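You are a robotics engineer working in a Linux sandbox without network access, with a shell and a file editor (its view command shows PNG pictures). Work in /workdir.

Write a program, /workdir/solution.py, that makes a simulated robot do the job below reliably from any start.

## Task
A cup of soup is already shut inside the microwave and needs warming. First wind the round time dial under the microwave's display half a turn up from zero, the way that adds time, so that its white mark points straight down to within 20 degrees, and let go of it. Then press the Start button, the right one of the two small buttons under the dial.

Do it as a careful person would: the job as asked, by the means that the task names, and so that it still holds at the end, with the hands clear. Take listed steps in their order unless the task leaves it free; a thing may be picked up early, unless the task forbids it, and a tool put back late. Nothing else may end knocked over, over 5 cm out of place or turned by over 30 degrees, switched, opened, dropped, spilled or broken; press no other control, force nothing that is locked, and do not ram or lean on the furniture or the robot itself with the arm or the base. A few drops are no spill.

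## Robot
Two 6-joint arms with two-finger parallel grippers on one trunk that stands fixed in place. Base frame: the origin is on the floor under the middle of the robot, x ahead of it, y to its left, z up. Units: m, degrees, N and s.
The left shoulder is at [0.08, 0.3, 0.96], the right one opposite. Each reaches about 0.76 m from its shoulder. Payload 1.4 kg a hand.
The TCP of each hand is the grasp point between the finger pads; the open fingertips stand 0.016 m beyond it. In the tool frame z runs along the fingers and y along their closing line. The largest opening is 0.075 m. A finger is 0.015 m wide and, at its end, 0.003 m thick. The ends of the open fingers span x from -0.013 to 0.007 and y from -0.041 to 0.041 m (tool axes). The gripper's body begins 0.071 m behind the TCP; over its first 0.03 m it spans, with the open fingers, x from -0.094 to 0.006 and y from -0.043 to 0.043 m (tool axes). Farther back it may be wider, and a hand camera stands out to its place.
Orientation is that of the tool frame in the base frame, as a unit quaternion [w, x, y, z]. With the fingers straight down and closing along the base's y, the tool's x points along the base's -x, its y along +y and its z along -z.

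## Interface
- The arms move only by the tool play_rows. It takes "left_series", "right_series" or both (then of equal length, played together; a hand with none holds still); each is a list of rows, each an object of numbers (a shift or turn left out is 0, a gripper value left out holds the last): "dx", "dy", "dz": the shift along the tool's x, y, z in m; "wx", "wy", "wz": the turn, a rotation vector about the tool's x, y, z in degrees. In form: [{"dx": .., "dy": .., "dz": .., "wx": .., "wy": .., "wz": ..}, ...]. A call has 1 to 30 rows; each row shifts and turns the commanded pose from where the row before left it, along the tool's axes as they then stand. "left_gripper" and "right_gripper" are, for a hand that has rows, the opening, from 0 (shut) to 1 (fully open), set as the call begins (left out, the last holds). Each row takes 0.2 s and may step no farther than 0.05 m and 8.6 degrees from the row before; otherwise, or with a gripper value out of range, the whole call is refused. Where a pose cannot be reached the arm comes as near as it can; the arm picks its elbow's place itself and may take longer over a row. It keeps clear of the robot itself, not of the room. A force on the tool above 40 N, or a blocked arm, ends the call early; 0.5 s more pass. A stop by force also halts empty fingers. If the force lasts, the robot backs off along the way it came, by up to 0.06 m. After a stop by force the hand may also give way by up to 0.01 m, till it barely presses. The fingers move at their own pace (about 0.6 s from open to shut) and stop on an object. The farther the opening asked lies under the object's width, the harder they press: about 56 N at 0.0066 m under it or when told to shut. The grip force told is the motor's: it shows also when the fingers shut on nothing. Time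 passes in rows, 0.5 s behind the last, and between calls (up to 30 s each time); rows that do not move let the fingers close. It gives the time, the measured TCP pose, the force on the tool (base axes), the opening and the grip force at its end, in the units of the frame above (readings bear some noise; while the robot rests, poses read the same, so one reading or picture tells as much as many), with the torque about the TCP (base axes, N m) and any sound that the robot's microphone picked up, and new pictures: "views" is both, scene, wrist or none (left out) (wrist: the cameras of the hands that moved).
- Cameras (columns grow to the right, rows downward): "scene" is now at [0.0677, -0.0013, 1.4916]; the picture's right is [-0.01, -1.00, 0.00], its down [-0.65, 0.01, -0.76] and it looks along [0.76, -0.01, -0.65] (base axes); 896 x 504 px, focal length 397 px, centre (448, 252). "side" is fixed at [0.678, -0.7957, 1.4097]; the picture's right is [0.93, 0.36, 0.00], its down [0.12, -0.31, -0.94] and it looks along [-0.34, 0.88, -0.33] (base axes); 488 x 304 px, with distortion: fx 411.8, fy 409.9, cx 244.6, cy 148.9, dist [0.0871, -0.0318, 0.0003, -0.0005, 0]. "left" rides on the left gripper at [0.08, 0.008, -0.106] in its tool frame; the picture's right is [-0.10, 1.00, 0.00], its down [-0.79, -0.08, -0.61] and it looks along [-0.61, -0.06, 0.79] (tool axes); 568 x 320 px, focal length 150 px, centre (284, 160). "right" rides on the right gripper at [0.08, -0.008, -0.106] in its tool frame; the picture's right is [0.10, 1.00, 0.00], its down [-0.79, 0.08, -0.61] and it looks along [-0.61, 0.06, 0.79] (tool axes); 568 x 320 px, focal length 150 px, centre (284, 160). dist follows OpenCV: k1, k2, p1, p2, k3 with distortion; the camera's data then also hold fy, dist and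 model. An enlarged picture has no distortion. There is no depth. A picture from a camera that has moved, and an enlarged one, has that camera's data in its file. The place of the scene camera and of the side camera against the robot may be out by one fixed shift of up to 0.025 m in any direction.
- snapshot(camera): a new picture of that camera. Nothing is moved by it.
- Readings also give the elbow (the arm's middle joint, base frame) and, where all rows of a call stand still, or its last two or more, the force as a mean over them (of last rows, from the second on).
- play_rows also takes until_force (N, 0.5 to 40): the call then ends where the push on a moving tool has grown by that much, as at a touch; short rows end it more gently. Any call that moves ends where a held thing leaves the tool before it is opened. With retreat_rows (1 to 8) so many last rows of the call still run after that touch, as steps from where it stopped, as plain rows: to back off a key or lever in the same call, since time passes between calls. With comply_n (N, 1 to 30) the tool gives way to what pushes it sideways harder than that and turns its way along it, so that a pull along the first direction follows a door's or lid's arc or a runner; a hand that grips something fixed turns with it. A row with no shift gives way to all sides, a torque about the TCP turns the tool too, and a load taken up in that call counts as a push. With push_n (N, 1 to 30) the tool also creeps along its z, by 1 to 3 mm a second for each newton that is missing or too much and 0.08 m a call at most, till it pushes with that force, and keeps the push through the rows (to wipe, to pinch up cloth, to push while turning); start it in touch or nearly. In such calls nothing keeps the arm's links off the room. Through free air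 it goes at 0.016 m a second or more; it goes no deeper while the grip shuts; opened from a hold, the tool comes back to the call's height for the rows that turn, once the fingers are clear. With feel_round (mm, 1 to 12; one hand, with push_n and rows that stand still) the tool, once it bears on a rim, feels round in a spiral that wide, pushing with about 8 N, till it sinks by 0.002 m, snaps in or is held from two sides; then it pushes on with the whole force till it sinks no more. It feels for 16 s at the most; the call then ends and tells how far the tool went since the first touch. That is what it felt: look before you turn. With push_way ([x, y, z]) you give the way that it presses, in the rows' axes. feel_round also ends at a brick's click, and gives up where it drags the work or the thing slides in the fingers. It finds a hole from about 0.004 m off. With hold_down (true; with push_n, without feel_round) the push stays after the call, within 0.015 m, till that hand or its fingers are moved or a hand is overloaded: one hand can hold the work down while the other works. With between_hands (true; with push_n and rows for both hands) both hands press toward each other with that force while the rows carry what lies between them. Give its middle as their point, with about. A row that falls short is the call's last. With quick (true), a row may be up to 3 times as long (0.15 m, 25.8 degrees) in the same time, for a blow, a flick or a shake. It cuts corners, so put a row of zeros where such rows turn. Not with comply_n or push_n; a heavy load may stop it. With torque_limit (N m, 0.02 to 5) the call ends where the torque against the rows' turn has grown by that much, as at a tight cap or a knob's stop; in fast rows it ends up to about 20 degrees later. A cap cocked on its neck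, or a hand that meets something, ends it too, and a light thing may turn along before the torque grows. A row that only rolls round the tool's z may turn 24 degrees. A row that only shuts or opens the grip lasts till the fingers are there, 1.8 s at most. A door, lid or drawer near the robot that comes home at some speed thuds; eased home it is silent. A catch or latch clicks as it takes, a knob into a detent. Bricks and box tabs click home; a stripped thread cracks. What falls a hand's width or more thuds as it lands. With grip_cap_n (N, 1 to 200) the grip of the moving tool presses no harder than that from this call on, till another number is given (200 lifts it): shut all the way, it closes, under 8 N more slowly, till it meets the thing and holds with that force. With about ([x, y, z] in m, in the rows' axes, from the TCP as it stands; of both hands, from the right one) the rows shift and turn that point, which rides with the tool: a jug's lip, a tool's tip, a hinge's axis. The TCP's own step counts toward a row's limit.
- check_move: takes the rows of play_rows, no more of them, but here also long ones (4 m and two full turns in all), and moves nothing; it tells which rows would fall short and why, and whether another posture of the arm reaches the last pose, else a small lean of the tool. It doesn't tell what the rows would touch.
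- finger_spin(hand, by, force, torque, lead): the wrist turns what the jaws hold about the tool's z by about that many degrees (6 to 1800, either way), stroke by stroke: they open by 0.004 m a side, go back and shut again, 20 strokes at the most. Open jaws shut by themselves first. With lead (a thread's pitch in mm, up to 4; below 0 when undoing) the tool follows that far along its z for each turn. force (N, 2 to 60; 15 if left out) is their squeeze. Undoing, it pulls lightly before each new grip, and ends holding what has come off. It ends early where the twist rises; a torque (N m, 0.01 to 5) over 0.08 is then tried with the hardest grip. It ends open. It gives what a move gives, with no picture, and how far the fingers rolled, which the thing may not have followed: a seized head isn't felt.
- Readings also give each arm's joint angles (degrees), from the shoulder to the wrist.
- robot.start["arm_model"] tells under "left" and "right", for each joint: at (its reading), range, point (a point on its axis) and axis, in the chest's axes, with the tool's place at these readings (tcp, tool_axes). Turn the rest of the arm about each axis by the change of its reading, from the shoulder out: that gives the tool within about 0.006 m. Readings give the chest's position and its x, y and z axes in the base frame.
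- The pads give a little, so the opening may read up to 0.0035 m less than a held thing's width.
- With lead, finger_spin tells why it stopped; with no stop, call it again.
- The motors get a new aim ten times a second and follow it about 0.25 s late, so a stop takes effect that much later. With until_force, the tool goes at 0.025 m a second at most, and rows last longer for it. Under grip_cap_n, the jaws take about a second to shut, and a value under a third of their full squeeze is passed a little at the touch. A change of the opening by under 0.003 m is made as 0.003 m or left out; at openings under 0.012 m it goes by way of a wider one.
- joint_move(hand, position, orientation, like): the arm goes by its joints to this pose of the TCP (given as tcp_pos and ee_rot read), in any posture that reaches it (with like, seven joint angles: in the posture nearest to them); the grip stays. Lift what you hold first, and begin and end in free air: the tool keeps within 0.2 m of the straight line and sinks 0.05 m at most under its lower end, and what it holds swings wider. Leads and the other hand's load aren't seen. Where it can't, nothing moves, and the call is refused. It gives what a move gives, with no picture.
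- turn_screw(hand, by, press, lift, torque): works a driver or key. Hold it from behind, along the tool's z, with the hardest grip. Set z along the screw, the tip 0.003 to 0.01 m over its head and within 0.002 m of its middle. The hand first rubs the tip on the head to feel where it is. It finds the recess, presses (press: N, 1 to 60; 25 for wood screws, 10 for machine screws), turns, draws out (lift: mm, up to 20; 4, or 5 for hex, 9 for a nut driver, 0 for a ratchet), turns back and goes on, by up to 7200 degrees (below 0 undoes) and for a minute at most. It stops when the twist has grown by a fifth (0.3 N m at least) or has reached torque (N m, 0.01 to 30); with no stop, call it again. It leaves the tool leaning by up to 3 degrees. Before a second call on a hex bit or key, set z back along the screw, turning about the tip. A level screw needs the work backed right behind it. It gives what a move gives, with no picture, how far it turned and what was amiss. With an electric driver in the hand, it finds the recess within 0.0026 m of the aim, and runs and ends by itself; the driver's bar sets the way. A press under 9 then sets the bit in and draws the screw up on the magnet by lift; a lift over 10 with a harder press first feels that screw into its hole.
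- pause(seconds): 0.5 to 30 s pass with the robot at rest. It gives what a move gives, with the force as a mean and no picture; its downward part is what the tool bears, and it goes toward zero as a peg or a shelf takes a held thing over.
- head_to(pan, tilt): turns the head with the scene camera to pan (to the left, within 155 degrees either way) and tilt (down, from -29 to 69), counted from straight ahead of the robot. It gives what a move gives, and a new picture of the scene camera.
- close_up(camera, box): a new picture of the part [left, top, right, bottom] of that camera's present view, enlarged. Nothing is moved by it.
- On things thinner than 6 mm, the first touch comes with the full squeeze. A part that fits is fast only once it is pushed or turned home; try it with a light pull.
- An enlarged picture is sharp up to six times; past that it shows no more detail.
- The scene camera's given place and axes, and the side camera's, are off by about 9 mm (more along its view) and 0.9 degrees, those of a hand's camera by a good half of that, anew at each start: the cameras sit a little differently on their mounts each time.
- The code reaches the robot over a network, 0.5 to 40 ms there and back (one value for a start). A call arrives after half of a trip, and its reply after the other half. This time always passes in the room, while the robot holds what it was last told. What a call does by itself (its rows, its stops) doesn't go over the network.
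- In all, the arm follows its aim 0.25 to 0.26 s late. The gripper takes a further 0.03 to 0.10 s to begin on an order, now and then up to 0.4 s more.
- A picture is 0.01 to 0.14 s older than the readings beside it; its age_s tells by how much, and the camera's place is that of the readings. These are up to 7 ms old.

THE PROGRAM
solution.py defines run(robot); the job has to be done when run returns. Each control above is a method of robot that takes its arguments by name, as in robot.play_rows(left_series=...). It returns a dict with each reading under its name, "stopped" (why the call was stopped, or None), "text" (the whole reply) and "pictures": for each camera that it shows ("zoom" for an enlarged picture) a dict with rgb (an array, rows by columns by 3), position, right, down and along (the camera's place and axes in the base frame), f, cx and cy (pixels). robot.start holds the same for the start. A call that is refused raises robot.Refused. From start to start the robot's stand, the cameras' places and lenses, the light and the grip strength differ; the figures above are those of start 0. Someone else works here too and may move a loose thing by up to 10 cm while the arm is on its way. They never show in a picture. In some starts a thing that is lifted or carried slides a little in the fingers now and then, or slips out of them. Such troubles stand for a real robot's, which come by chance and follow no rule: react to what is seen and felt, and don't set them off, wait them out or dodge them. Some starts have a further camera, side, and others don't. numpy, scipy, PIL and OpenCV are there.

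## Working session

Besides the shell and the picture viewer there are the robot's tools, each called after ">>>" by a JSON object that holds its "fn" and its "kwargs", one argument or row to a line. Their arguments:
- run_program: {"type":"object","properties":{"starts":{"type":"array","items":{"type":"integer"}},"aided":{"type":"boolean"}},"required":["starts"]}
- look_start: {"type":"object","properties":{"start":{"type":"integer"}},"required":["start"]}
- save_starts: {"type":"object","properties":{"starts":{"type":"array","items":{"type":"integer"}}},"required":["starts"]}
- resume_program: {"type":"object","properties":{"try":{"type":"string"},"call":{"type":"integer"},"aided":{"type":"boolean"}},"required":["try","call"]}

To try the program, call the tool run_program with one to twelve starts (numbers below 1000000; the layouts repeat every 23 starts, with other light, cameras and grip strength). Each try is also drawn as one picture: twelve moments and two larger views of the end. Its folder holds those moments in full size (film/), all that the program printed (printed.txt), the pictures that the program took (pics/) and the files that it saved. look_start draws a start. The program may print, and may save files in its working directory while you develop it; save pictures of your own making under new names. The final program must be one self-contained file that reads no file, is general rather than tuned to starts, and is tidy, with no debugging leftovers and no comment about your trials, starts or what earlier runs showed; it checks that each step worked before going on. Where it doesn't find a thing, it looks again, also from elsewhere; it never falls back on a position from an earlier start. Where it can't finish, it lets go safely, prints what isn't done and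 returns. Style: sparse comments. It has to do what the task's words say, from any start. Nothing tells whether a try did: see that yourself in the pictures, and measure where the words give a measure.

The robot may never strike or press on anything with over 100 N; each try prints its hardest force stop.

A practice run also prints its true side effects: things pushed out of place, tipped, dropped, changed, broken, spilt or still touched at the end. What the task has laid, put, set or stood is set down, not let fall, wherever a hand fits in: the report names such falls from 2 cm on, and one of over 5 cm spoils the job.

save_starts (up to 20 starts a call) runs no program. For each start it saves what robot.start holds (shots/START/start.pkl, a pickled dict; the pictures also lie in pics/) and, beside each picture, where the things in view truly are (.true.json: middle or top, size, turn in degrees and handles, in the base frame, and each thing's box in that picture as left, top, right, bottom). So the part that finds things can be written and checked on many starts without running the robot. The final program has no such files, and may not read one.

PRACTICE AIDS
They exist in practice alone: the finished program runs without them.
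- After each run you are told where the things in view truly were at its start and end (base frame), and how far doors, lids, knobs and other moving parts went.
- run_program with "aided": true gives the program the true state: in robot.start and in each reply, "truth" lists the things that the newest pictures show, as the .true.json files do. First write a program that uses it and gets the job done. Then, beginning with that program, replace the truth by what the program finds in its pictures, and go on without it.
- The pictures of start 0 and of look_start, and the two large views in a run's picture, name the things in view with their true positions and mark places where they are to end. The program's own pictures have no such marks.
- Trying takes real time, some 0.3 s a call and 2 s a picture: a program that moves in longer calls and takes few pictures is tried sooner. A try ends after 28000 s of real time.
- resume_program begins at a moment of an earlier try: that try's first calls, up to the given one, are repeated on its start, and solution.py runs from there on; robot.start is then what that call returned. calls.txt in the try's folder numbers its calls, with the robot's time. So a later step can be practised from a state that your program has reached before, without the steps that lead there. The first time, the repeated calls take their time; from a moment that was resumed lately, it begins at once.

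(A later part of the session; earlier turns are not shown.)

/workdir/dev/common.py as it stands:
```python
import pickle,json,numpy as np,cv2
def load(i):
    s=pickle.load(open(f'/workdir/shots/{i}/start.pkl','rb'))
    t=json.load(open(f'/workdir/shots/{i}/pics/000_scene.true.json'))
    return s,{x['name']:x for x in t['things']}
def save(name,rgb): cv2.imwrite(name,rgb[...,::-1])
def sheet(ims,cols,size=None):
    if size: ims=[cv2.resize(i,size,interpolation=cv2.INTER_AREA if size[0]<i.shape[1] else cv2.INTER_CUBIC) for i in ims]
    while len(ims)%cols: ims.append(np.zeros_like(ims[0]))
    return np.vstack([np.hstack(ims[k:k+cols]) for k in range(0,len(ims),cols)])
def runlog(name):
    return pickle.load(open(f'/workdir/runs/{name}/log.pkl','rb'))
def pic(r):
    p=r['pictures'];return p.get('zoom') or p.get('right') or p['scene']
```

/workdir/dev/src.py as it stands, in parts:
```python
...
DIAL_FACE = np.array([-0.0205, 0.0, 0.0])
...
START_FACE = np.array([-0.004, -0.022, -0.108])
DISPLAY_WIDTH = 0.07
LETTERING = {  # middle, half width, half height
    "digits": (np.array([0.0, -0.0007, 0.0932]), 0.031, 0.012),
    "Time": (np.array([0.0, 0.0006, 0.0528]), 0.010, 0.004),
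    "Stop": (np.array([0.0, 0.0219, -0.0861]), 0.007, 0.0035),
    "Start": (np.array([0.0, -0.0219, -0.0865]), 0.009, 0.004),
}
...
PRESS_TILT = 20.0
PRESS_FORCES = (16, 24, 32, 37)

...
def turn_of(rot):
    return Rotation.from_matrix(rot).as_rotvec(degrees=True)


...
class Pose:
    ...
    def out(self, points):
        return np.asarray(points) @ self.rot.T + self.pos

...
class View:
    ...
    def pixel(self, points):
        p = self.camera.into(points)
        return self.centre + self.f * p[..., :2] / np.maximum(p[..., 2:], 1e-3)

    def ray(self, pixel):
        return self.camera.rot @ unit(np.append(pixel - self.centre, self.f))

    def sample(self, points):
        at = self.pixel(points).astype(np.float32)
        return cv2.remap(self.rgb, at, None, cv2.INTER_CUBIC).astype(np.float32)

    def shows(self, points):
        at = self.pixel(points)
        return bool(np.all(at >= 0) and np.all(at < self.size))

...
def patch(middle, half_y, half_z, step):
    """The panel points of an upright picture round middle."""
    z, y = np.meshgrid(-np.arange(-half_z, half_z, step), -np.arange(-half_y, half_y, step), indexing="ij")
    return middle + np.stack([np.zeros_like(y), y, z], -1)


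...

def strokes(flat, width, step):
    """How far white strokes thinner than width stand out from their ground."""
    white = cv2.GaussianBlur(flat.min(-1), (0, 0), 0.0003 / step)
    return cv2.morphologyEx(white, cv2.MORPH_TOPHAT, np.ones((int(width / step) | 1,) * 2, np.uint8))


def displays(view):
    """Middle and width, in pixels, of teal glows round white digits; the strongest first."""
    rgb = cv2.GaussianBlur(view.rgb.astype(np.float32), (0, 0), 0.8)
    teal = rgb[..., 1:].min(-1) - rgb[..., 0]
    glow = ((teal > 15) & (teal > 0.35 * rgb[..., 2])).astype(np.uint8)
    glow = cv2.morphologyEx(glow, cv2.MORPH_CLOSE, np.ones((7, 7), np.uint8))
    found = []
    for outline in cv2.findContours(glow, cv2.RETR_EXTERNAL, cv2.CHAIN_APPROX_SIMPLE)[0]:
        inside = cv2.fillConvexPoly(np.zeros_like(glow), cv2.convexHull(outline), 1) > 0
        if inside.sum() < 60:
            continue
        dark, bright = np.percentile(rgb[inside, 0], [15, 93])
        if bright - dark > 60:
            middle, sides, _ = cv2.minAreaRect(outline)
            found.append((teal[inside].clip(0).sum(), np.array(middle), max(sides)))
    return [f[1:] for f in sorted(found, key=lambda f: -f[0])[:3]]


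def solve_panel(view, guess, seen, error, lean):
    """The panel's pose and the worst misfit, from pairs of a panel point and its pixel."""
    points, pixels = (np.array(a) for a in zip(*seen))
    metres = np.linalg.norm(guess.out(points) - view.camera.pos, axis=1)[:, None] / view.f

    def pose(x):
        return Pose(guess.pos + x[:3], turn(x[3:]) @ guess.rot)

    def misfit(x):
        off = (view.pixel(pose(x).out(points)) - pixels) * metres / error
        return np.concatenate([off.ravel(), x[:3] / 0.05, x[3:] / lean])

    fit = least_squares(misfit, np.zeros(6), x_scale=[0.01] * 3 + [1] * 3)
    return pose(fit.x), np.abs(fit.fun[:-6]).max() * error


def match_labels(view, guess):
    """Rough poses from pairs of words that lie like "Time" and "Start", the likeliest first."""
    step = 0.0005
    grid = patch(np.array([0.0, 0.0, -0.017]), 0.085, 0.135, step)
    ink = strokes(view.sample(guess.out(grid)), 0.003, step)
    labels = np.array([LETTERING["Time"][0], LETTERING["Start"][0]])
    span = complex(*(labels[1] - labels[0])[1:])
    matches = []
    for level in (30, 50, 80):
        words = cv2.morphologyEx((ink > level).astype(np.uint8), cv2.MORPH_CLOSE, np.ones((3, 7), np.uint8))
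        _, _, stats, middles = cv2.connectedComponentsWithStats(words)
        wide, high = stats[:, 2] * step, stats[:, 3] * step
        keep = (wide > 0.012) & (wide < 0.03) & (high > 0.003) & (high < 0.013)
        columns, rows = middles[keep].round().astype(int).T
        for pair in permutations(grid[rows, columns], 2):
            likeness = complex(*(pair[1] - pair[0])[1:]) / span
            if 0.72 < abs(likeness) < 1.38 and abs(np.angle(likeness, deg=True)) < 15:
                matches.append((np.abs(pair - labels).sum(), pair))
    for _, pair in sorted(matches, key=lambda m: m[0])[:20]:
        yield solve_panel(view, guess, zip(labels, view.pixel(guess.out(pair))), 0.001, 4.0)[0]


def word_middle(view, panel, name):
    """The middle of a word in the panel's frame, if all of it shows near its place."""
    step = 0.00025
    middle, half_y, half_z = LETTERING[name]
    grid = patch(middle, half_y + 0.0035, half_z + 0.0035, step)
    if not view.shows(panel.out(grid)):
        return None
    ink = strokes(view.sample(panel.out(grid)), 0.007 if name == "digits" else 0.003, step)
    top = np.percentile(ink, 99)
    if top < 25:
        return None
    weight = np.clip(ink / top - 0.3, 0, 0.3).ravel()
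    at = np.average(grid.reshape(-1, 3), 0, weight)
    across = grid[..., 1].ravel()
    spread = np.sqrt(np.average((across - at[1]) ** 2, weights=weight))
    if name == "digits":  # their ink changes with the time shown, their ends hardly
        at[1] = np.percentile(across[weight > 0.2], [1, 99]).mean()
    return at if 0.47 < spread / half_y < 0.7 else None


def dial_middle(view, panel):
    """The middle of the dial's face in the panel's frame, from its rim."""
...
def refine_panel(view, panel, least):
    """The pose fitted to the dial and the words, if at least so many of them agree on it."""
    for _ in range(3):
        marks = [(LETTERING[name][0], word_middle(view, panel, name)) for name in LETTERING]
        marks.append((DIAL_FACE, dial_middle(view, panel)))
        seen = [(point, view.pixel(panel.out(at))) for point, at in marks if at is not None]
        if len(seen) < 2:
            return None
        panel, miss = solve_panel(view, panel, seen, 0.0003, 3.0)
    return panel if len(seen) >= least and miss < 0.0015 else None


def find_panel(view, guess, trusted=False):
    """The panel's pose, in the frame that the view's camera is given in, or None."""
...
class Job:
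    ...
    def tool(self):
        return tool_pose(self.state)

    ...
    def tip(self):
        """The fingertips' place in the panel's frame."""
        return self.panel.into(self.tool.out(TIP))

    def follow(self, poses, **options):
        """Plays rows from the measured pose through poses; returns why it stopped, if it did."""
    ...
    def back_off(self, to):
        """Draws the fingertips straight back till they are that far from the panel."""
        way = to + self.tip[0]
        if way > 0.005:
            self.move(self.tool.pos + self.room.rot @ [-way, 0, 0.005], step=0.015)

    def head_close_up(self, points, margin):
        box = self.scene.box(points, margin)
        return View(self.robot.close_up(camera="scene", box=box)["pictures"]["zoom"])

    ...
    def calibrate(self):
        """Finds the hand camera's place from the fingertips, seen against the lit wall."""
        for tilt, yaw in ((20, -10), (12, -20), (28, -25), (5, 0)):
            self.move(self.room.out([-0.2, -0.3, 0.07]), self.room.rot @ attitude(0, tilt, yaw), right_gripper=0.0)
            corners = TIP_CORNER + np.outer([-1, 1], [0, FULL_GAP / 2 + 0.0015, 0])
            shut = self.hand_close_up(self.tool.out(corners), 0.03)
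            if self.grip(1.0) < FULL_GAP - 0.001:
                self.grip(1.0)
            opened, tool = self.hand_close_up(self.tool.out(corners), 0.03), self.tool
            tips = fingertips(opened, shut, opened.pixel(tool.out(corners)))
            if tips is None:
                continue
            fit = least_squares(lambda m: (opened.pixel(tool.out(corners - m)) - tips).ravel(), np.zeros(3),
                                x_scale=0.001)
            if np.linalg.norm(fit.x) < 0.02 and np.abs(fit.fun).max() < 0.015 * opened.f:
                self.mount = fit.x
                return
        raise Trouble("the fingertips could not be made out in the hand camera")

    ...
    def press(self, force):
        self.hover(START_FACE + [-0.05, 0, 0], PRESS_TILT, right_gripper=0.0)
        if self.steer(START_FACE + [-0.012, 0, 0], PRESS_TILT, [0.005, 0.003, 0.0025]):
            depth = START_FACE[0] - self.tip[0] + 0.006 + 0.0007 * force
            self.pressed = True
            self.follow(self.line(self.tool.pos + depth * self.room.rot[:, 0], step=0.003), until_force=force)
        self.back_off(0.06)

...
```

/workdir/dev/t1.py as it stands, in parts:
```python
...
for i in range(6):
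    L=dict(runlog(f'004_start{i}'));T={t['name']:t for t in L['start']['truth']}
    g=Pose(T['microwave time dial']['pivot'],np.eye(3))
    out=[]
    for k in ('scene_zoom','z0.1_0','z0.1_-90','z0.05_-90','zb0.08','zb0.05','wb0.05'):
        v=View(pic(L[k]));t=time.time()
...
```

```bash
cd /workdir/dev && cat > t3.py <<'EOF'
from common import *
import src
from src import *
np.set_printoptions(precision=2,suppress=True,linewidth=200)
views=[]
for i in range(6):
    L=dict(runlog(f'004_start{i}'));T={t['name']:t for t in L['start']['truth']}
    g=Pose(T['microwave time dial']['pivot'],np.eye(3))
    for k in ('scene_zoom','z0.1_-90','z0.05_-90','zb0.08','zb0.05','wb0.05'):
        views.append((i,k,View(pic(L[k])),g))
def wm(view,panel,name,kern,mode):
    step = 0.00025
    middle, half_y, half_z = LETTERING[name]
    grid = patch(middle, half_y + 0.0035, half_z + 0.0035, step)
    if not view.shows(panel.out(grid)): return None
    ink = strokes(view.sample(panel.out(grid)), kern, step)
    top = np.percentile(ink, 99)
    if top < 25: return None
    weight = np.clip(ink / top - 0.3, 0, 0.3).ravel()
    at = np.average(grid.reshape(-1, 3), 0, weight)
    across = grid[..., 1].ravel()
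    spread = np.sqrt(np.average((across - at[1]) ** 2, weights=weight))
    if name == "digits" or mode: at[1] = np.percentile(across[weight > 0.15], [1, 99]).mean()
    return at,spread/half_y
for kern,mode in ((.003,0),(.007,0),(.007,1),(.011,0),(.011,1)):
    R={n:[] for n in list(LETTERING)+['dial']};S={n:[] for n in LETTERING}
    for i,k,v,g in views:
        best=None
        for r in match_labels(v,g):
            p=r
            for it in range(4):
                m={n:wm(v,p,n,kern if n!='digits' else max(kern,.007),mode) for n in LETTERING}
                marks={n:(LETTERING[n][0],a[0]) for n,a in m.items() if a}
                d=dial_middle(v,p)
                if d is not None: marks['dial']=(DIAL_FACE,d)
                if len(marks)<3: break
                p,miss=solve_panel(v,p,[(a,v.pixel(p.out(b))) for a,b in marks.values()],.0003,3.)
            else:
                if len(marks)>=4 and miss<.003: best=(marks,m,miss);break
        if not best: print('fail',i,k);continue
        for n,(a,b) in best[0].items(): R[n].append((b-a)[1:]*1000)
        for n,a in best[1].items():
            if a: S[n].append(a[1])
    print(kern,mode)
    for n in R: print('  ',n,len(R[n]),np.mean(R[n],0),np.std(R[n],0),np.abs(R[n]).max(0),n in S and np.array([min(S[n]),max(S[n])]))
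EOF
python3 t3.py
```

```text
fail 5 wb0.05
0.003 0
   digits 23 [0.16 0.02] [0.49 0.14] [0.88 0.26] [0.57 0.59]
   Time 35 [-0.1  -0.03] [0.57 0.16] [1.55 0.46] [0.48 0.6 ]
   Stop 35 [0.04 0.12] [0.16 0.19] [0.53 0.67] [0.47 0.68]
   Start 35 [-0.02 -0.1 ] [0.32 0.13] [1.4  0.45] [0.56 0.66]
   dial 35 [-0.06  0.03] [0.22 0.14] [0.84 0.54] False
fail 5 wb0.05
0.007 0
   digits 23 [0.76 0.17] [0.07 0.13] [0.87 0.39] [0.58 0.59]
   Time 35 [-0.73 -0.16] [0.46 0.13] [1.39 0.45] [0.53 0.56]
   Stop 35 [0.26 0.07] [0.1 0.1] [0.62 0.47] [0.5  0.65]
   Start 35 [-0.08 -0.04] [0.16 0.15] [0.45 0.32] [0.54 0.58]
   dial 35 [0.04 0.03] [0.17 0.07] [0.4  0.19] False
fail 5 wb0.05
0.007 1
   digits 23 [0.63 0.14] [0.1  0.13] [1.   0.38] [0.56 0.6 ]
   Time 35 [-0.58 -0.17] [0.37 0.12] [1.21 0.48] [0.52 0.56]
   Stop 34 [0.3  0.13] [0.1  0.09] [0.62 0.41] [0.51 0.65]
   Start 35 [-0.13 -0.08] [0.15 0.12] [0.38 0.33] [0.54 0.8 ]
   dial 35 [-0.    0.09] [0.4  0.21] [2.08 1.18] False
fail 5 wb0.05
0.011 0
   digits 23 [0.77 0.18] [0.07 0.13] [0.87 0.4 ] [0.58 0.59]
   Time 35 [-0.74 -0.16] [0.47 0.13] [1.42 0.47] [0.53 0.56]
   Stop 35 [0.24 0.06] [0.09 0.1 ] [0.48 0.36] [0.51 0.64]
   Start 35 [-0.05 -0.04] [0.15 0.16] [0.4  0.34] [0.54 0.58]
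   dial 35 [0.02 0.03] [0.16 0.07] [0.32 0.2 ] False
fail 5 wb0.05
0.011 1
   digits 23 [0.64 0.15] [0.09 0.14] [1.   0.41] [0.56 0.6 ]
   Time 35 [-0.59 -0.17] [0.38 0.13] [1.25 0.5 ] [0.53 0.57]
   Stop 34 [0.29 0.13] [0.08 0.1 ] [0.5  0.39] [0.52 0.66]
   Start 35 [-0.14 -0.08] [0.19 0.12] [0.5  0.36] [0.54 0.8 ]
   dial 35 [-0.02  0.09] [0.4  0.21] [2.11 1.17] False
```

```bash
cd /workdir/dev && cat > t3.py <<'EOF'
from common import *
import src,sys
from src import *
np.set_printoptions(precision=2,suppress=True,linewidth=200)
views=[]
for i in range(6):
    L=dict(runlog(f'004_start{i}'));T={t['name']:t for t in L['start']['truth']}
    g=Pose(T['microwave time dial']['pivot'],np.eye(3))
    for k in ('scene_zoom','z0.1_-90','z0.05_-90','zb0.08','zb0.05','wb0.05','z0.1_0'):
        views.append((i,k,View(pic(L[k])),g))
R={n:[] for n in list(LETTERING)+['dial']};Y=[]
for i,k,v,g in views:
    p=find_panel(v,g)
    if not p: print('fail',i,k);continue
    for n in LETTERING:
        a=word_middle(v,p,n)
        if a is not None: R[n].append((a-LETTERING[n][0])[1:]*1000)
    d=dial_middle(v,p)
    if d is not None: R['dial'].append((d-DIAL_FACE)[1:]*1000)
    Y.append((k,turn_of(p.rot)))
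for n in R: print('  ',n,len(R[n]),np.mean(R[n],0),np.std(R[n],0),np.abs(R[n]).max(0))
for k in ('scene_zoom','z0.1_-90','z0.05_-90','zb0.08'):
    a=np.array([y for kk,y in Y if kk==k]);print(k,a.mean(0),a.std(0))
EOF
python3 - <<'EOF'
import re
s=open('/workdir/dev/src.py').read()
s=s.replace('''def strokes(flat, width, step):
    """How far white strokes thinner than width stand out from their ground."""
    white = cv2.GaussianBlur(flat.min(-1), (0, 0), 0.0003 / step)
    return cv2.morphologyEx(white, cv2.MORPH_TOPHAT, np.ones((int(width / step) | 1,) * 2, np.uint8))''','''def strokes(flat, step):
    """How far white lettering stands out from its ground."""
    white = cv2.GaussianBlur(flat.min(-1), (0, 0), 0.0003 / step)
    return cv2.morphologyEx(white, cv2.MORPH_TOPHAT, np.ones((int(0.007 / step) | 1,) * 2, np.uint8))''')
s=s.replace("ink = strokes(view.sample(guess.out(grid)), 0.003, step)","ink = strokes(view.sample(guess.out(grid)), step)")
s=s.replace('''ink = strokes(view.sample(panel.out(grid)), 0.007 if name == "digits" else 0.003, step)''',"ink = strokes(view.sample(panel.out(grid)), step)")
s=s.replace("[0.0, 0.0006, 0.0528]","[0.0, -0.0007, 0.0526]").replace("[0.0, -0.0007, 0.0932]","[0.0, -0.0003, 0.0933]")
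s=s.replace("miss < 0.0015","miss < 0.002")
open('/workdir/dev/src.py','w').write(s)
EOF
python3 t3.py
```

```text
fail 2 z0.1_0
fail 4 z0.1_0
fail 5 z0.1_0
   digits 27 [0.1  0.01] [0.09 0.11] [0.25 0.22]
   Time 39 [ 0.03 -0.06] [0.09 0.1 ] [0.25 0.26]
   Stop 39 [0.08 0.17] [0.12 0.08] [0.29 0.47]
   Start 39 [-0.08 -0.17] [0.13 0.08] [0.59 0.35]
   dial 39 [-0.1   0.06] [0.12 0.09] [0.34 0.26]
scene_zoom [ 0.09 -0.46  0.24] [0.43 0.25 0.36]
z0.1_-90 [-2.06  0.89  1.56] [3.79 0.86 0.69]
z0.05_-90 [-1.9   1.    1.22] [3.72 0.94 0.67]
zb0.08 [-1.84  1.23  1.75] [3.3  0.98 1.47]
```

```bash
cd /workdir/dev && sed -i 's/\[0.0, 0.0219, -0.0861\]/[0.0, 0.0220, -0.0859]/; s/\[0.0, -0.0219, -0.0865\]/[0.0, -0.0220, -0.0867]/' src.py && cat > t4.py <<'EOF'
from common import *
from src import *
np.set_printoptions(precision=2,suppress=True,linewidth=200)
ims=[]
for i in range(40):
    s,t=load(i);v=View(s['pictures']['scene']);px,w=displays(v)[0];u,vv=px.astype(int)
    c=v.rgb[vv-18:vv+18,u-32:u+32]
    im=cv2.resize(c,(192,108),interpolation=cv2.INTER_CUBIC)
    rgb=cv2.GaussianBlur(c.astype('f4'),(0,0),.8);teal=rgb[...,1:].min(-1)-rgb[...,0]
    cv2.putText(im,f'{i} {np.percentile(teal,92):.0f} w{w:.0f}',(2,12),0,.45,(255,255,0),1)
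    ims.append(im)
save('z.png',sheet(ims,8))
EOF
python3 t4.py
```

```text
(no output)
```

View /workdir/dev/z.png

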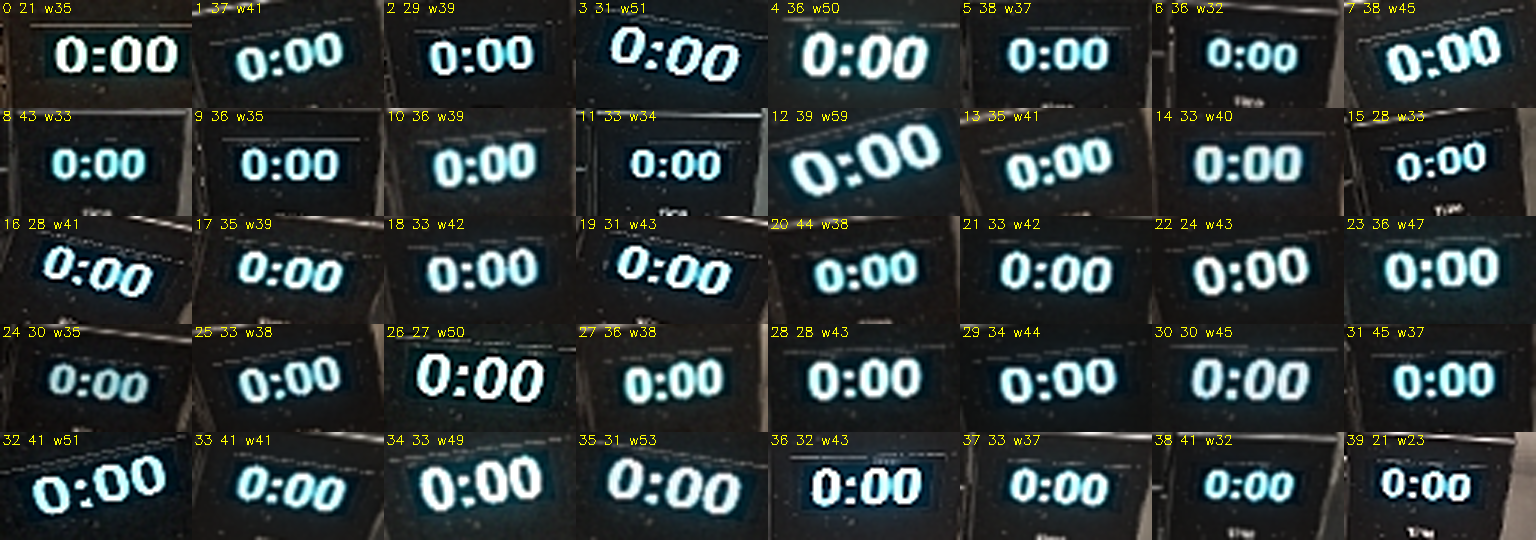

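```bash
cd /workdir/dev && python3 - <<'EOF'
s=open('/workdir/dev/src.py').read()
a=s.index('def displays(view):');b=s.index('def solve_panel')
s=s[:a]+'''def displays(view):
    """Middle and width, in pixels, of rows of bright digits on a dark ground; the most teal first."""
    rgb = cv2.GaussianBlur(view.rgb.astype(np.float32), (0, 0), 0.6)
    green, teal = rgb[..., 1], rgb[..., 1:].min(-1) - rgb[..., 0]
    ink = cv2.morphologyEx(green, cv2.MORPH_TOPHAT, np.ones((11, 11), np.uint8)) > 70
    rows = cv2.morphologyEx(ink.astype(np.uint8), cv2.MORPH_CLOSE, np.ones((1, 9), np.uint8))
    found = []
    for outline in cv2.findContours(rows, cv2.RETR_LIST, cv2.CHAIN_APPROX_SIMPLE)[0]:
        middle, sides, _ = cv2.minAreaRect(outline)
        high, wide = sorted(sides)
        if high > 4 and 2 < wide / high < 6:
            inside = cv2.fillConvexPoly(np.zeros_like(rows), cv2.convexHull(outline), 1)
            near = cv2.dilate(inside, np.ones((5, 5), np.uint8)) > 0
            found.append((teal[near].mean() - 0.2 * np.percentile(green[near], 20), np.array(middle), wide))
    return [f[1:] for f in sorted(found, key=lambda f: -f[0])[:3]]


'''+s[b:]
s=s.replace("DISPLAY_WIDTH = 0.07","DIGITS_WIDTH = 0.061").replace("DISPLAY_WIDTH","DIGITS_WIDTH")
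open('/workdir/dev/src.py','w').write(s)
EOF
cat > t4.py <<'EOF'
from common import *
from src import *
import os
np.set_printoptions(precision=2,suppress=True,linewidth=200)
E=[]
for i in sorted(map(int,os.listdir('../shots'))):
    s,t=load(i);v=View(s['pictures']['scene']);d=displays(v)
    P=np.array(t['microwave time dial']['pivot'])
    if not d: print(i,'none');continue
    px,w=d[0];ray=v.ray(px);X=v.camera.pos+ray*v.f*DIGITS_WIDTH/w/(ray@v.camera.rot[:,2])-LETTERING['digits'][0]
    print(i,len(d),((X-P)*1000).round(),end='; ');E.append(X-P)
print();print(np.mean(E,0)*1000,np.std(E,0)*1000)
EOF
python3 t4.py
```

```text
0 3 [ -4.  -1. -15.]; 1 3 [ -8.  -7. -10.]; 2 3 [ 18. -11. -12.]; 3 3 [-2.  9. -2.]; 4 3 [13.  4.  0.]; 5 3 [  2.  -8. -17.]; 6 3 [ 23.  36. -20.]; 7 3 [-27.  12. -10.]; 8 3 [-2. -2. -5.]; 9 3 [ 25.  11. -22.]; 10 3 [-10. -15.   8.]; 11 3 [ 46. -14. -31.]; 12 3 [-57.  20.  29.]; 13 3 [-14.   1.  -3.]; 14 3 [ 23. -20. -12.]; 15 3 [-7. 14. -2.]; 16 3 [-27.  14.   7.]; 17 3 [ -2. -15. -11.]; 18 3 [-8. -1. -9.]; 19 3 [-20.  -9.  15.]; 20 3 [-4.  0.  1.]; 21 3 [34. -7. -8.]; 22 3 [-12.  -1.  -2.]; 23 3 [ -4.   9. -15.]; 24 3 [-2. 22. -6.]; 25 3 [-3. -5. -5.]; 26 3 [19. -5.  1.]; 27 3 [23.  4. -6.]; 28 3 [ 26. -16. -18.]; 29 3 [ 2.  7. -3.]; 30 3 [ 9. 14. -0.]; 31 3 [-7. 13. -2.]; 32 3 [ -7.  -1. -10.]; 33 3 [ 2. -5.  3.]; 34 3 [ 9. -3. -6.]; 35 3 [  2.  21. -11.]; 36 3 [ 56. -21. -39.]; 37 3 [  8. -10. -14.]; 38 3 [ 12. -10.  -2.]; 39 3 [-10.  17. -19.]; 
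[ 2.92  0.98 -7.02] [20.15 12.75 11.56]
```

```bash
cd /workdir/dev && cat src.py wrap.py > ../solution.py && python3 -c "import ast;ast.parse(open('../solution.py').read())" && echo ok
```

```text
ok
```

>>> {"fn": "run_program", "kwargs": {
  "starts": [0,5,39]
}}

```text
start 0: the program ran to its end; ended at 48 s after 31 calls; force stops 0; side effects: none; picture: runs/007_start0/film.png
truly, at the start (base frame, m): microwave time dial middle [0.551, -0.018, 1.057], turned to 0.0 degrees (shut 0.0, open 330.0); microwave start button middle [0.56, -0.041, 0.949], slid to -0.0 (shut 0.0, open 0.002); slice of bread middle [0.427, -0.37, 0.907]; panino roll middle [0.432, -0.579, 0.914]; microwave door middle [0.576, 0.226, 1.051], turned to 0.0 degrees (shut 0.0, open 100.0); slice of bread middle [0.427, -0.22, 0.907]; microwave stop button middle [0.56, 0.003, 0.949], slid to -0.0 (shut 0.0, open 0.002); toaster browning dial middle [0.61, -0.26, 0.938], turned to 100.0 degrees (shut 0.0, open 250.0); side plate middle [0.428, -0.85, 0.908], turned -90.0 degrees
truly, at the end (base frame, m): microwave time dial middle [0.551, -0.018, 1.057], turned to 180.0 degrees (shut 0.0, open 330.0); microwave start button middle [0.56, -0.041, 0.949], slid to -0.0 (shut 0.0, open 0.002); slice of bread middle [0.427, -0.22, 0.907]; microwave stop button middle [0.56, 0.003, 0.949], slid to -0.0 (shut 0.0, open 0.002); toaster cancel button middle [0.613, -0.2, 0.938], slid to -0.0 (shut 0.0, open 0.002); microwave door middle [0.576, 0.226, 1.051], turned to 0.0 degrees (shut 0.0, open 100.0); slice of bread middle [0.427, -0.37, 0.907]; toaster browning dial middle [0.61, -0.26, 0.938], turned to 100.0 degrees (shut 0.0, open 250.0); toaster lever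 middle [0.719, -0.23, 1.026], slid to -0.0 (shut 0.0, open 0.076); toaster middle [0.75, -0.23, 0.995], turned -90.0 degrees
truly, parts that move: microwave time dial turns from 0 (shut) to 330 (open) degrees: 0 at the start, 0 to 180 on the way, 180 at the end; microwave start button slides from 0 (shut) to 2 (open) mm: -0 at the start, -0 to 0.7 on the way, -0 at the end; microwave door turns from 0 (shut) to 100 (open) degrees: 0 at the start, 0 to 0 on the way, 0 at the end; microwave stop button slides from 0 (shut) to 2 (open) mm: -0 at the start, -0 to -0 on the way, -0 at the end; toaster browning dial turns from 0 (shut) to 250 (open) degrees: 100 at the start, 100 to 100 on the way, 100 at the end; toaster cancel button slides from 0 (shut) to 2 (open) mm: -0 at the start, -0 to -0 on the way, -0 at the end; toaster lever slides from 0 (shut) to 76 (open) mm: -0 at the start, -0 to -0 on the way, -0 at the end; microwave turntable turns from 0 (shut) to 90 (open) degrees: 0 at the start, 0 to 184.5 on the way, 184.5 at the end
Done: the dial stands at half a turn and the microwave is running.

start 5: the program ran to its end; ended at 48 s after 32 calls; force stops 0; side effects: none; picture: runs/007_start5/film.png
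truly, at the start (base frame, m): microwave time dial middle [0.601, -0.018, 1.057], turned to 0.0 degrees (shut 0.0, open 330.0); microwave start button middle [0.61, -0.041, 0.949], slid to -0.0 (shut 0.0, open 0.002); slice of bread middle [0.477, -0.37, 0.907]; slice of bread middle [0.477, -0.22, 0.907]; panino roll middle [0.482, -0.579, 0.914]; toaster browning dial middle [0.66, -0.26, 0.938], turned to 100.0 degrees (shut 0.0, open 250.0); microwave door middle [0.626, 0.226, 1.051], turned to 0.0 degrees (shut 0.0, open 100.0); left pan cupboard door middle [0.4, 0.249, 0.484], turned to 0.0 degrees (shut 0.0, open 100.0); microwave stop button middle [0.61, 0.003, 0.949], slid to -0.0 (shut 0.0, open 0.002); right pan cupboard door middle [0.4, -0.149, 0.484], turned to 0.0 degrees (shut 0.0, open 100.0)
truly, at the end (base frame, m): microwave time dial middle [0.601, -0.018, 1.057], turned to 179.9 degrees (shut 0.0, open 330.0); microwave start button middle [0.61, -0.041, 0.949], slid to -0.0 (shut 0.0, open 0.002); slice of bread middle [0.477, -0.22, 0.907]; microwave stop button middle [0.61, 0.003, 0.949], slid to -0.0 (shut 0.0, open 0.002); toaster cancel button middle [0.663, -0.2, 0.938], slid to -0.0 (shut 0.0, open 0.002); slice of bread middle [0.477, -0.37, 0.907]; toaster browning dial middle [0.66, -0.26, 0.938], turned to 100.0 degrees (shut 0.0, open 250.0); toaster lever middle [0.769, -0.23, 1.026], slid to -0.0 (shut 0.0, open 0.076); microwave door middle [0.626, 0.226, 1.051], turned to 0.0 degrees (shut 0.0, open 100.0); toaster middle [0.8, -0.23, 0.995], turned -90.0 degrees; left pan cupboard door middle [0.4, 0.249, 0.484], turned to 0.0 degrees (shut 0.0, open 100.0)
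truly, parts that move: microwave time dial turns from 0 (shut) to 330 (open) degrees: 0 at the start, 0 to 179.9 on the way, 179.9 at the end; microwave start button slides from 0 (shut) to 2 (open) mm: -0 at the start, -0 to 0.7 on the way, -0 at the end; toaster browning dial turns from 0 (shut) to 250 (open) degrees: 100 at the start, 100 to 100 on the way, 100 at the end; microwave door turns from 0 (shut) to 100 (open) degrees: 0 at the start, 0 to 0 on the way, 0 at the end; left pan cupboard door turns from 0 (shut) to 100 (open) degrees: 0 at the start, 0 to 0 on the way, 0 at the end; microwave stop button slides from 0 (shut) to 2 (open) mm: -0 at the start, -0 to -0 on the way, -0 at the end; right pan cupboard door turns from 0 (shut) to 100 (open) degrees: 0 at the start, 0 to 0 on the way, 0 at the end; toaster cancel button slides from 0 (shut) to 2 (open) mm: -0 at the start, -0 to -0 on the way, -0 at the end
Done: the dial stands at half a turn and the microwave is running.

start 39: the program ran to its end; ended at 50 s after 34 calls; force stops 0; side effects: none; picture: runs/007_start39/film.png
truly, at the start (base frame, m): microwave time dial middle [0.601, -0.018, 1.057], turned to 0.0 degrees (shut 0.0, open 330.0); microwave start button middle [0.61, -0.041, 0.949], slid to -0.0 (shut 0.0, open 0.002); slice of bread middle [0.477, -0.37, 0.907]; slice of bread middle [0.477, -0.22, 0.907]; panino roll middle [0.482, -0.579, 0.914]; toaster browning dial middle [0.66, -0.26, 0.938], turned to 100.0 degrees (shut 0.0, open 250.0); microwave door middle [0.626, 0.226, 1.051], turned to 0.0 degrees (shut 0.0, open 100.0); toaster cancel button middle [0.663, -0.2, 0.938], slid to -0.0 (shut 0.0, open 0.002); left pan cupboard door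 middle [0.4, 0.249, 0.484], turned to 0.0 degrees (shut 0.0, open 100.0); microwave stop button middle [0.61, 0.003, 0.949], slid to -0.0 (shut 0.0, open 0.002); right pan cupboard door middle [0.4, -0.149, 0.484], turned to 0.0 degrees (shut 0.0, open 100.0)
truly, at the end (base frame, m): microwave time dial middle [0.601, -0.018, 1.057], turned to 180.6 degrees (shut 0.0, open 330.0); microwave start button middle [0.61, -0.041, 0.949], slid to -0.0 (shut 0.0, open 0.002); slice of bread middle [0.477, -0.22, 0.907]; microwave stop button middle [0.61, 0.003, 0.949], slid to -0.0 (shut 0.0, open 0.002); toaster cancel button middle [0.663, -0.2, 0.938], slid to -0.0 (shut 0.0, open 0.002); toaster browning dial middle [0.66, -0.26, 0.938], turned to 100.0 degrees (shut 0.0, open 250.0); slice of bread middle [0.477, -0.37, 0.907]; toaster lever middle [0.769, -0.23, 1.026], slid to -0.0 (shut 0.0, open 0.076); microwave door middle [0.626, 0.226, 1.051], turned to 0.0 degrees (shut 0.0, open 100.0); toaster middle [0.8, -0.23, 0.995], turned -90.0 degrees; left pan cupboard door middle [0.4, 0.249, 0.484], turned to 0.0 degrees (shut 0.0, open 100.0)
truly, parts that move: microwave time dial turns from 0 (shut) to 330 (open) degrees: 0 at the start, 0 to 180.7 on the way, 180.6 at the end; microwave start button slides from 0 (shut) to 2 (open) mm: -0 at the start, -0 to 0.4 on the way, -0 at the end; toaster browning dial turns from 0 (shut) to 250 (open) degrees: 100 at the start, 100 to 100 on the way, 100 at the end; microwave door turns from 0 (shut) to 100 (open) degrees: 0 at the start, 0 to 0 on the way, 0 at the end; toaster cancel button slides from 0 (shut) to 2 (open) mm: -0 at the start, -0 to -0 on the way, -0 at the end; left pan cupboard door turns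 from 0 (shut) to 100 (open) degrees: 0 at the start, 0 to 0 on the way, 0 at the end; microwave stop button slides from 0 (shut) to 2 (open) mm: -0 at the start, -0 to -0 on the way, -0 at the end; right pan cupboard door turns from 0 (shut) to 100 (open) degrees: 0 at the start, 0 to 0 on the way, 0 at the end
Done: the dial stands at half a turn and the microwave is running.
```

```bash
cd /workdir/runs && cut -c1-250 007_start39/trace.txt; grep -E "until_force|mount|running" 007_start0/trace.txt 007_start5/trace.txt | cut -c1-420
```

```text
>> locate
1 head_to {'pan': 0, 'tilt': 40} t 1.1 p [0.3085, -0.2982, 0.8846] F [0.4, -0.6, 0.3] T [-0.01, 0.01, -0.01] gap 0.0749 0.1 j7 -0.3
2 close_up {'camera': 'scene', 'box': [346, 187, 548, 301]}
   room [ 590.7    0.3 1047.5] [0.  0.  0.6]
3 play_rows {'right_series': 6} t 3.1 p [0.3085, -0.2973, 0.9891] F [-0.5, 0.6, -2.2] T [-0.01, -0.01, 0.0] gap 0.0749 0.0 j7 -0.1
>> calibrate
4 play_rows {'right_series': 12, 'right_gripper': 0.0} t 6.0 p [0.3927, -0.305, 1.1211] F [0.3, -0.9, 2.6] T [0.03, 0.05, 0.01] gap 0.0 44.3 j7 5.2
5 close_up {'camera': 'right', 'box': [206, 97, 359, 183]}
6 play_rows {'right_series': 5, 'right_gripper': 1.0} t 8.0 p [0.3924, -0.3057, 1.121] F [1.3, -0.1, 2.4] T [0.0, 0.06, 0.02] gap 0.0749 0.1 j7 5.2
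7 close_up {'camera': 'right', 'box': [206, 97, 359, 183]}
   mount [ 12.8  -3.5 -12.8]
>> hover [-120.    0.    0.] 0
8 play_rows {'right_series': 15} t 11.6 p [0.4529, -0.0007, 1.049] F [-2.2, -5.0, 1.1] T [-0.05, -0.01, 0.03] gap 0.0749 0.1 j7 -90.6
9 close_up {'camera': 'right', 'box': [190, 52, 373, 156]}
   look True panel [ 599.4  -14.7 1072.4] [ 4.8 -2.5  2.5] tip [-130.7   18.   -18.9] axis [-2.1 -2. ]
>> read_dial
>> hover [-70.   0.   0.] 0
11 play_rows {'right_series': 4, 'right_gripper': 0.8266666666666667} t 13.1 p [0.5124, -0.0196, 1.0708] F [-2.9, -3.4, -0.1] T [0.07, -0.05, -0.01] gap 0.0619 0.2 j7 -92.7
12 close_up {'camera': 'right', 'box': [166, 49, 394, 177]}
   look True panel [ 599.6  -16.5 1074.5] [ 4.2 -3.2  2.2] tip [-71.3   0.2   1.1] axis [ 0.2 -0.4]
<< read_dial -0.9438944390916291
>> turn_dial 180.94389443909162
>> steer [-36.   0.   0.] 0 [0.006, 0.003, 0.005]
14 play_rows {'right_series': 6} t 14.9 p [0.5475, -0.0179, 1.0686] F [-3.9, -3.4, 0.2] T [0.06, -0.03, -0.03] gap 0.0619 0.1 j7 -93.0
15 close_up {'camera': 'right', 'box': [167, 63, 381, 184]}
   look True panel [ 599.7  -18.2 1074. ] [ 4.  -3.3  1.9] tip [-36.4   1.9  -2.4] axis [ 0.4 -0.2]
<< steer True
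>> steer [-5.  0.  0.] 0 [0.003, 0.002, 0.004]
17 play_rows {'right_series': 5} t 16.6 p [0.5786, -0.0186, 1.0721] F [-5.2, -3.5, -0.3] T [0.03, -0.02, -0.02] gap 0.0619 0.1 j7 -93.1
18 close_up {'camera': 'right', 'box': [148, 65, 400, 206]}
   look True panel [ 599.4  -19.1 1073. ] [ 3.8 -3.5  1.5] tip [-4.8  1.2  0.3] axis [ 0.6 -0.1]
<< steer True
20 play_rows {'right_series': 5, 'right_gripper': 0.0} t 18.5 p [0.5788, -0.0184, 1.0722] F [-4.6, -5.1, 1.0] T [0.09, 0.0, 0.09] gap 0.0411 59.3 j7 -93.0
21 play_rows {'right_series': 28} t 24.6 p [0.578, -0.0213, 1.0777] F [-11.2, -4.3, 2.5] T [-0.32, 0.05, -0.09] gap 0.0411 58.8 j7 87.9 heard: click, click, click, click
22 play_rows {'right_series': 5, 'right_gripper': 1.0} t 26.4 p [0.5785, -0.0203, 1.0773] F [-5.2, -2.3, 2.1] T [-0.13, 0.04, -0.05] gap 0.0749 0.0 j7 87.8
>> back_off 0.07
23 play_rows {'right_series': 6} t 28.1 p [0.5192, -0.0175, 1.0713] F [4.1, 2.2, -0.5] T [-0.06, 0.09, 0.03] gap 0.0749 0.0 j7 88.0
24 play_rows {'right_series': 28} t 34.3 p [0.5171, -0.0213, 1.0789] F [-1.7, -3.3, 0.8] T [0.11, -0.02, 0.06] gap 0.0749 0.0 j7 -92.0
>> read_dial
>> hover [-70.   0.   0.] 0
25 play_rows {'right_series': 2, 'right_gripper': 0.8266666666666667} t 35.2 p [0.5134, -0.0215, 1.0663] F [-2.7, -2.9, 2.1] T [0.04, 0.06, 0.08] gap 0.0619 0.0 j7 -93.8
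26 close_up {'camera': 'right', 'box': [163, 49, 390, 176]}
   look True panel [ 598.   -15.1 1074.7] [ 4.2 -3.2  2.3] tip [-69.1  -3.6  -3.2] axis [-0.7  0.4]
<< read_dial 181.91018852950944
>> press_start
>> press 16
>> hover [ -54.  -22. -108.] 20.0
28 play_rows {'right_series': 6, 'right_gripper': 0.0} t 37.1 p [0.5254, -0.0423, 0.9652] F [-2.9, -4.2, 0.7] T [0.0, -0.06, -0.01] gap 0.0 41.5 j7 -76.1
29 close_up {'camera': 'right', 'box': [0, 49, 329, 235]}
   look True panel [ 598.8  -20.  1074.4] [ 4.4 -3.2  1.8] tip [ -65.   -28.1 -108.5] axis [  0.1 -19.5]
>> steer [ -16.  -22. -108.] 20.0 [0.005, 0.003, 0.0025]
31 play_rows {'right_series': 8} t 39.3 p [0.5737, -0.0334, 0.9676] F [-3.7, -3.5, 0.9] T [0.1, -0.04, -0.03] gap 0.0 40.7 j7 -76.6
32 close_up {'camera': 'right', 'box': [0, 60, 399, 285]}
   look True panel [ 598.6  -20.7 1072.9] [ 3.6 -2.7  0.9] tip [ -15.   -18.6 -108.3] axis [  1.3 -18.8]
34 play_rows {'right_series': 2} t 40.4 p [0.5743, -0.0347, 0.967] F [-3.6, -3.2, 0.0] T [0.04, -0.04, 0.02] gap 0.0 40.9 j7 -76.6
35 close_up {'camera': 'right', 'box': [0, 57, 417, 292]}
   look True panel [ 598.8  -20.9 1072.6] [ 3.9 -3.   1. ] tip [ -15.2  -20.5 -108.6] axis [  0.1 -20.1]
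<< steer True
37 play_rows {'right_series': 10, 'until_force': 16} t 42.8 p [0.584, -0.0363, 0.9678] F [0.6, 2.1, 0.7] T [-0.07, 0.02, -0.01] gap 0.0 40.7 j7 -76.6 heard: click stopped in row 9 (right hand): the force on the tool changed by as much as was asked; t
>> back_off 0.06
38 play_rows {'right_series': 5} t 44.4 p [0.5333, -0.0364, 0.9654] F [3.8, 2.9, -1.1] T [-0.08, 0.08, 0.04] gap 0.0 41.4 j7 -74.7
>> running
39 close_up {'camera': 'scene', 'box': [372, 176, 522, 260]}
40 pause {'seconds': 2} t 47.0 p [0.5332, -0.0364, 0.9654] F [3.5, 2.6, -0.9] T [-0.04, 0.09, 0.07] gap 0.0 41.3 j7 -74.7
41 close_up {'camera': 'scene', 'box': [372, 176, 522, 260]}
<< running True
>> retire
42 play_rows {'right_series': 10} t 49.6 p [0.4304, -0.1486, 1.103] F [2.6, 2.9, 0.4] T [0.03, 0.0, -0.02] gap 0.0 41.2 j7 -83.2
007_start0/trace.txt:   mount [-2.6  1.4  4.1]
007_start0/trace.txt:33 play_rows {'right_series': 10, 'until_force': 16} t 41.0 p [0.5473, -0.0421, 0.9533] F [0.6, 2.1, 0.7] T [-0.05, 0.02, -0.07] gap 0.0 43.2 j7 -71.3 heard: click stopped in row 10 (right hand): the force on the tool changed by as much as was asked; the commanded pose now lies on the row's line, as far along as the tool got
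007_start0/trace.txt:>> running
007_start0/trace.txt:<< running True
007_start5/trace.txt:   mount [-1.5  2.8  3.5]
007_start5/trace.txt:34 play_rows {'right_series': 10, 'until_force': 16} t 41.2 p [0.604, -0.0437, 0.9446] F [-1.5, 1.2, 0.0] T [0.0, -0.04, -0.07] gap 0.0 43.6 j7 -74.5 heard: click stopped in row 10 (right hand): the force on the tool changed by as much as was asked; the commanded pose now lies on the row's line, as far along as the tool got
007_start5/trace.txt:>> running
007_start5/trace.txt:<< running True
```

View /workdir/runs/007_start39/film.png

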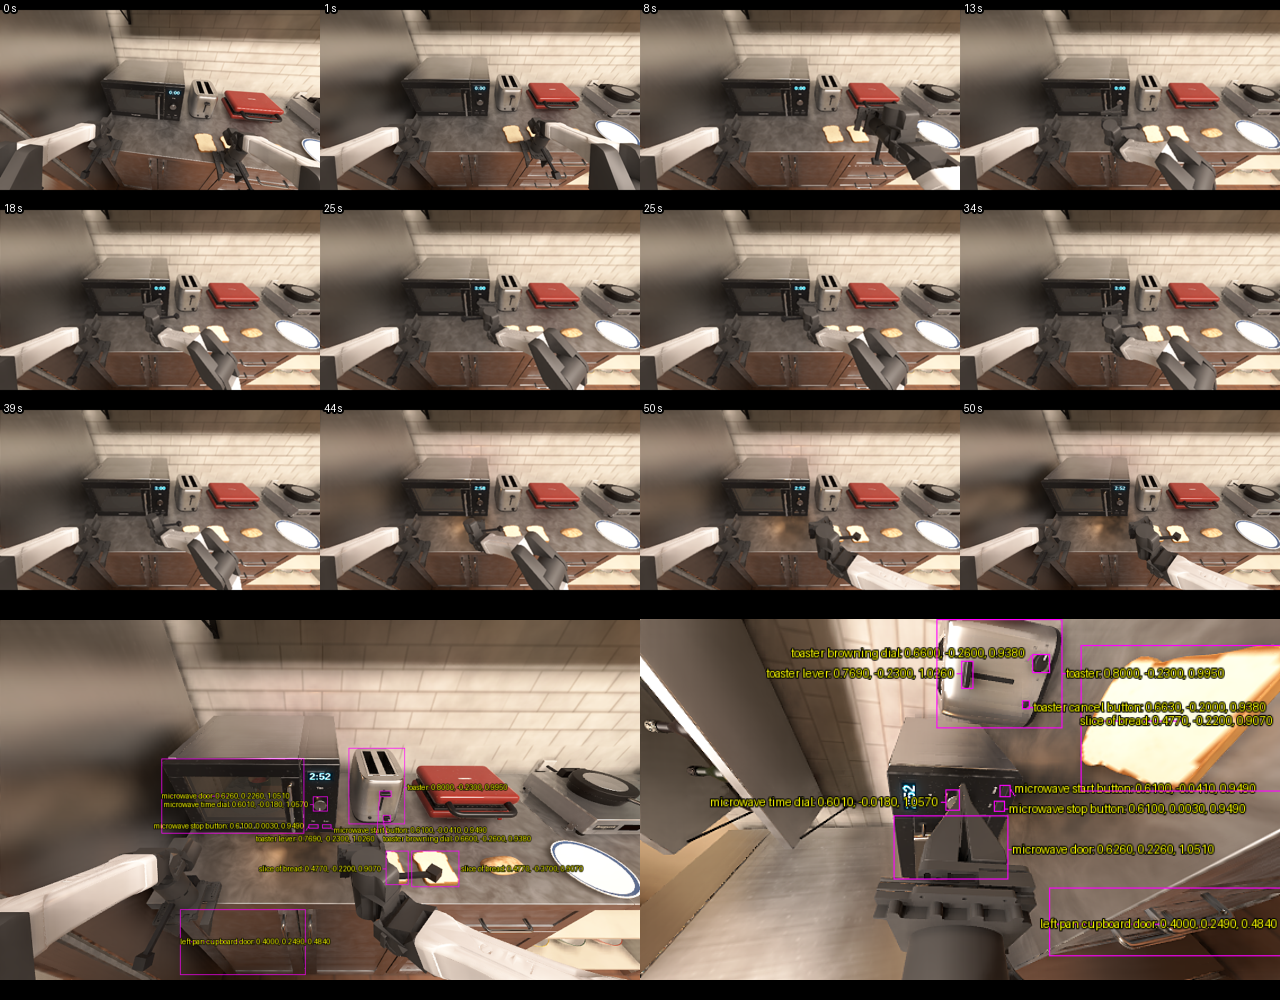

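```bash
cd /workdir/dev && python3 - <<'EOF'
s=open('/workdir/dev/src.py').read()
s=s.replace("np.linalg.norm(fit.x) < 0.02 and","np.linalg.norm(fit.x) < 0.035 and")
old=s[s.index("            depth = START_FACE[0] - self.tip[0] + 0.006"):s.index("        self.back_off(0.06)")]
s=s.replace(old,'''            inward = self.tool.rot.T @ self.room.rot[:, 0]
            self.pressed = True
            self.follow([self.tool] * 5, push_n=force, push_way=inward.tolist())
''')
s=s.replace("PRESS_FORCES = (16, 24, 32, 37)","PRESS_FORCES = (12, 20, 26, 30)")
open('/workdir/dev/src.py','w').write(s)
EOF
cat src.py wrap.py > ../solution.py
```

```text
(no output)
```

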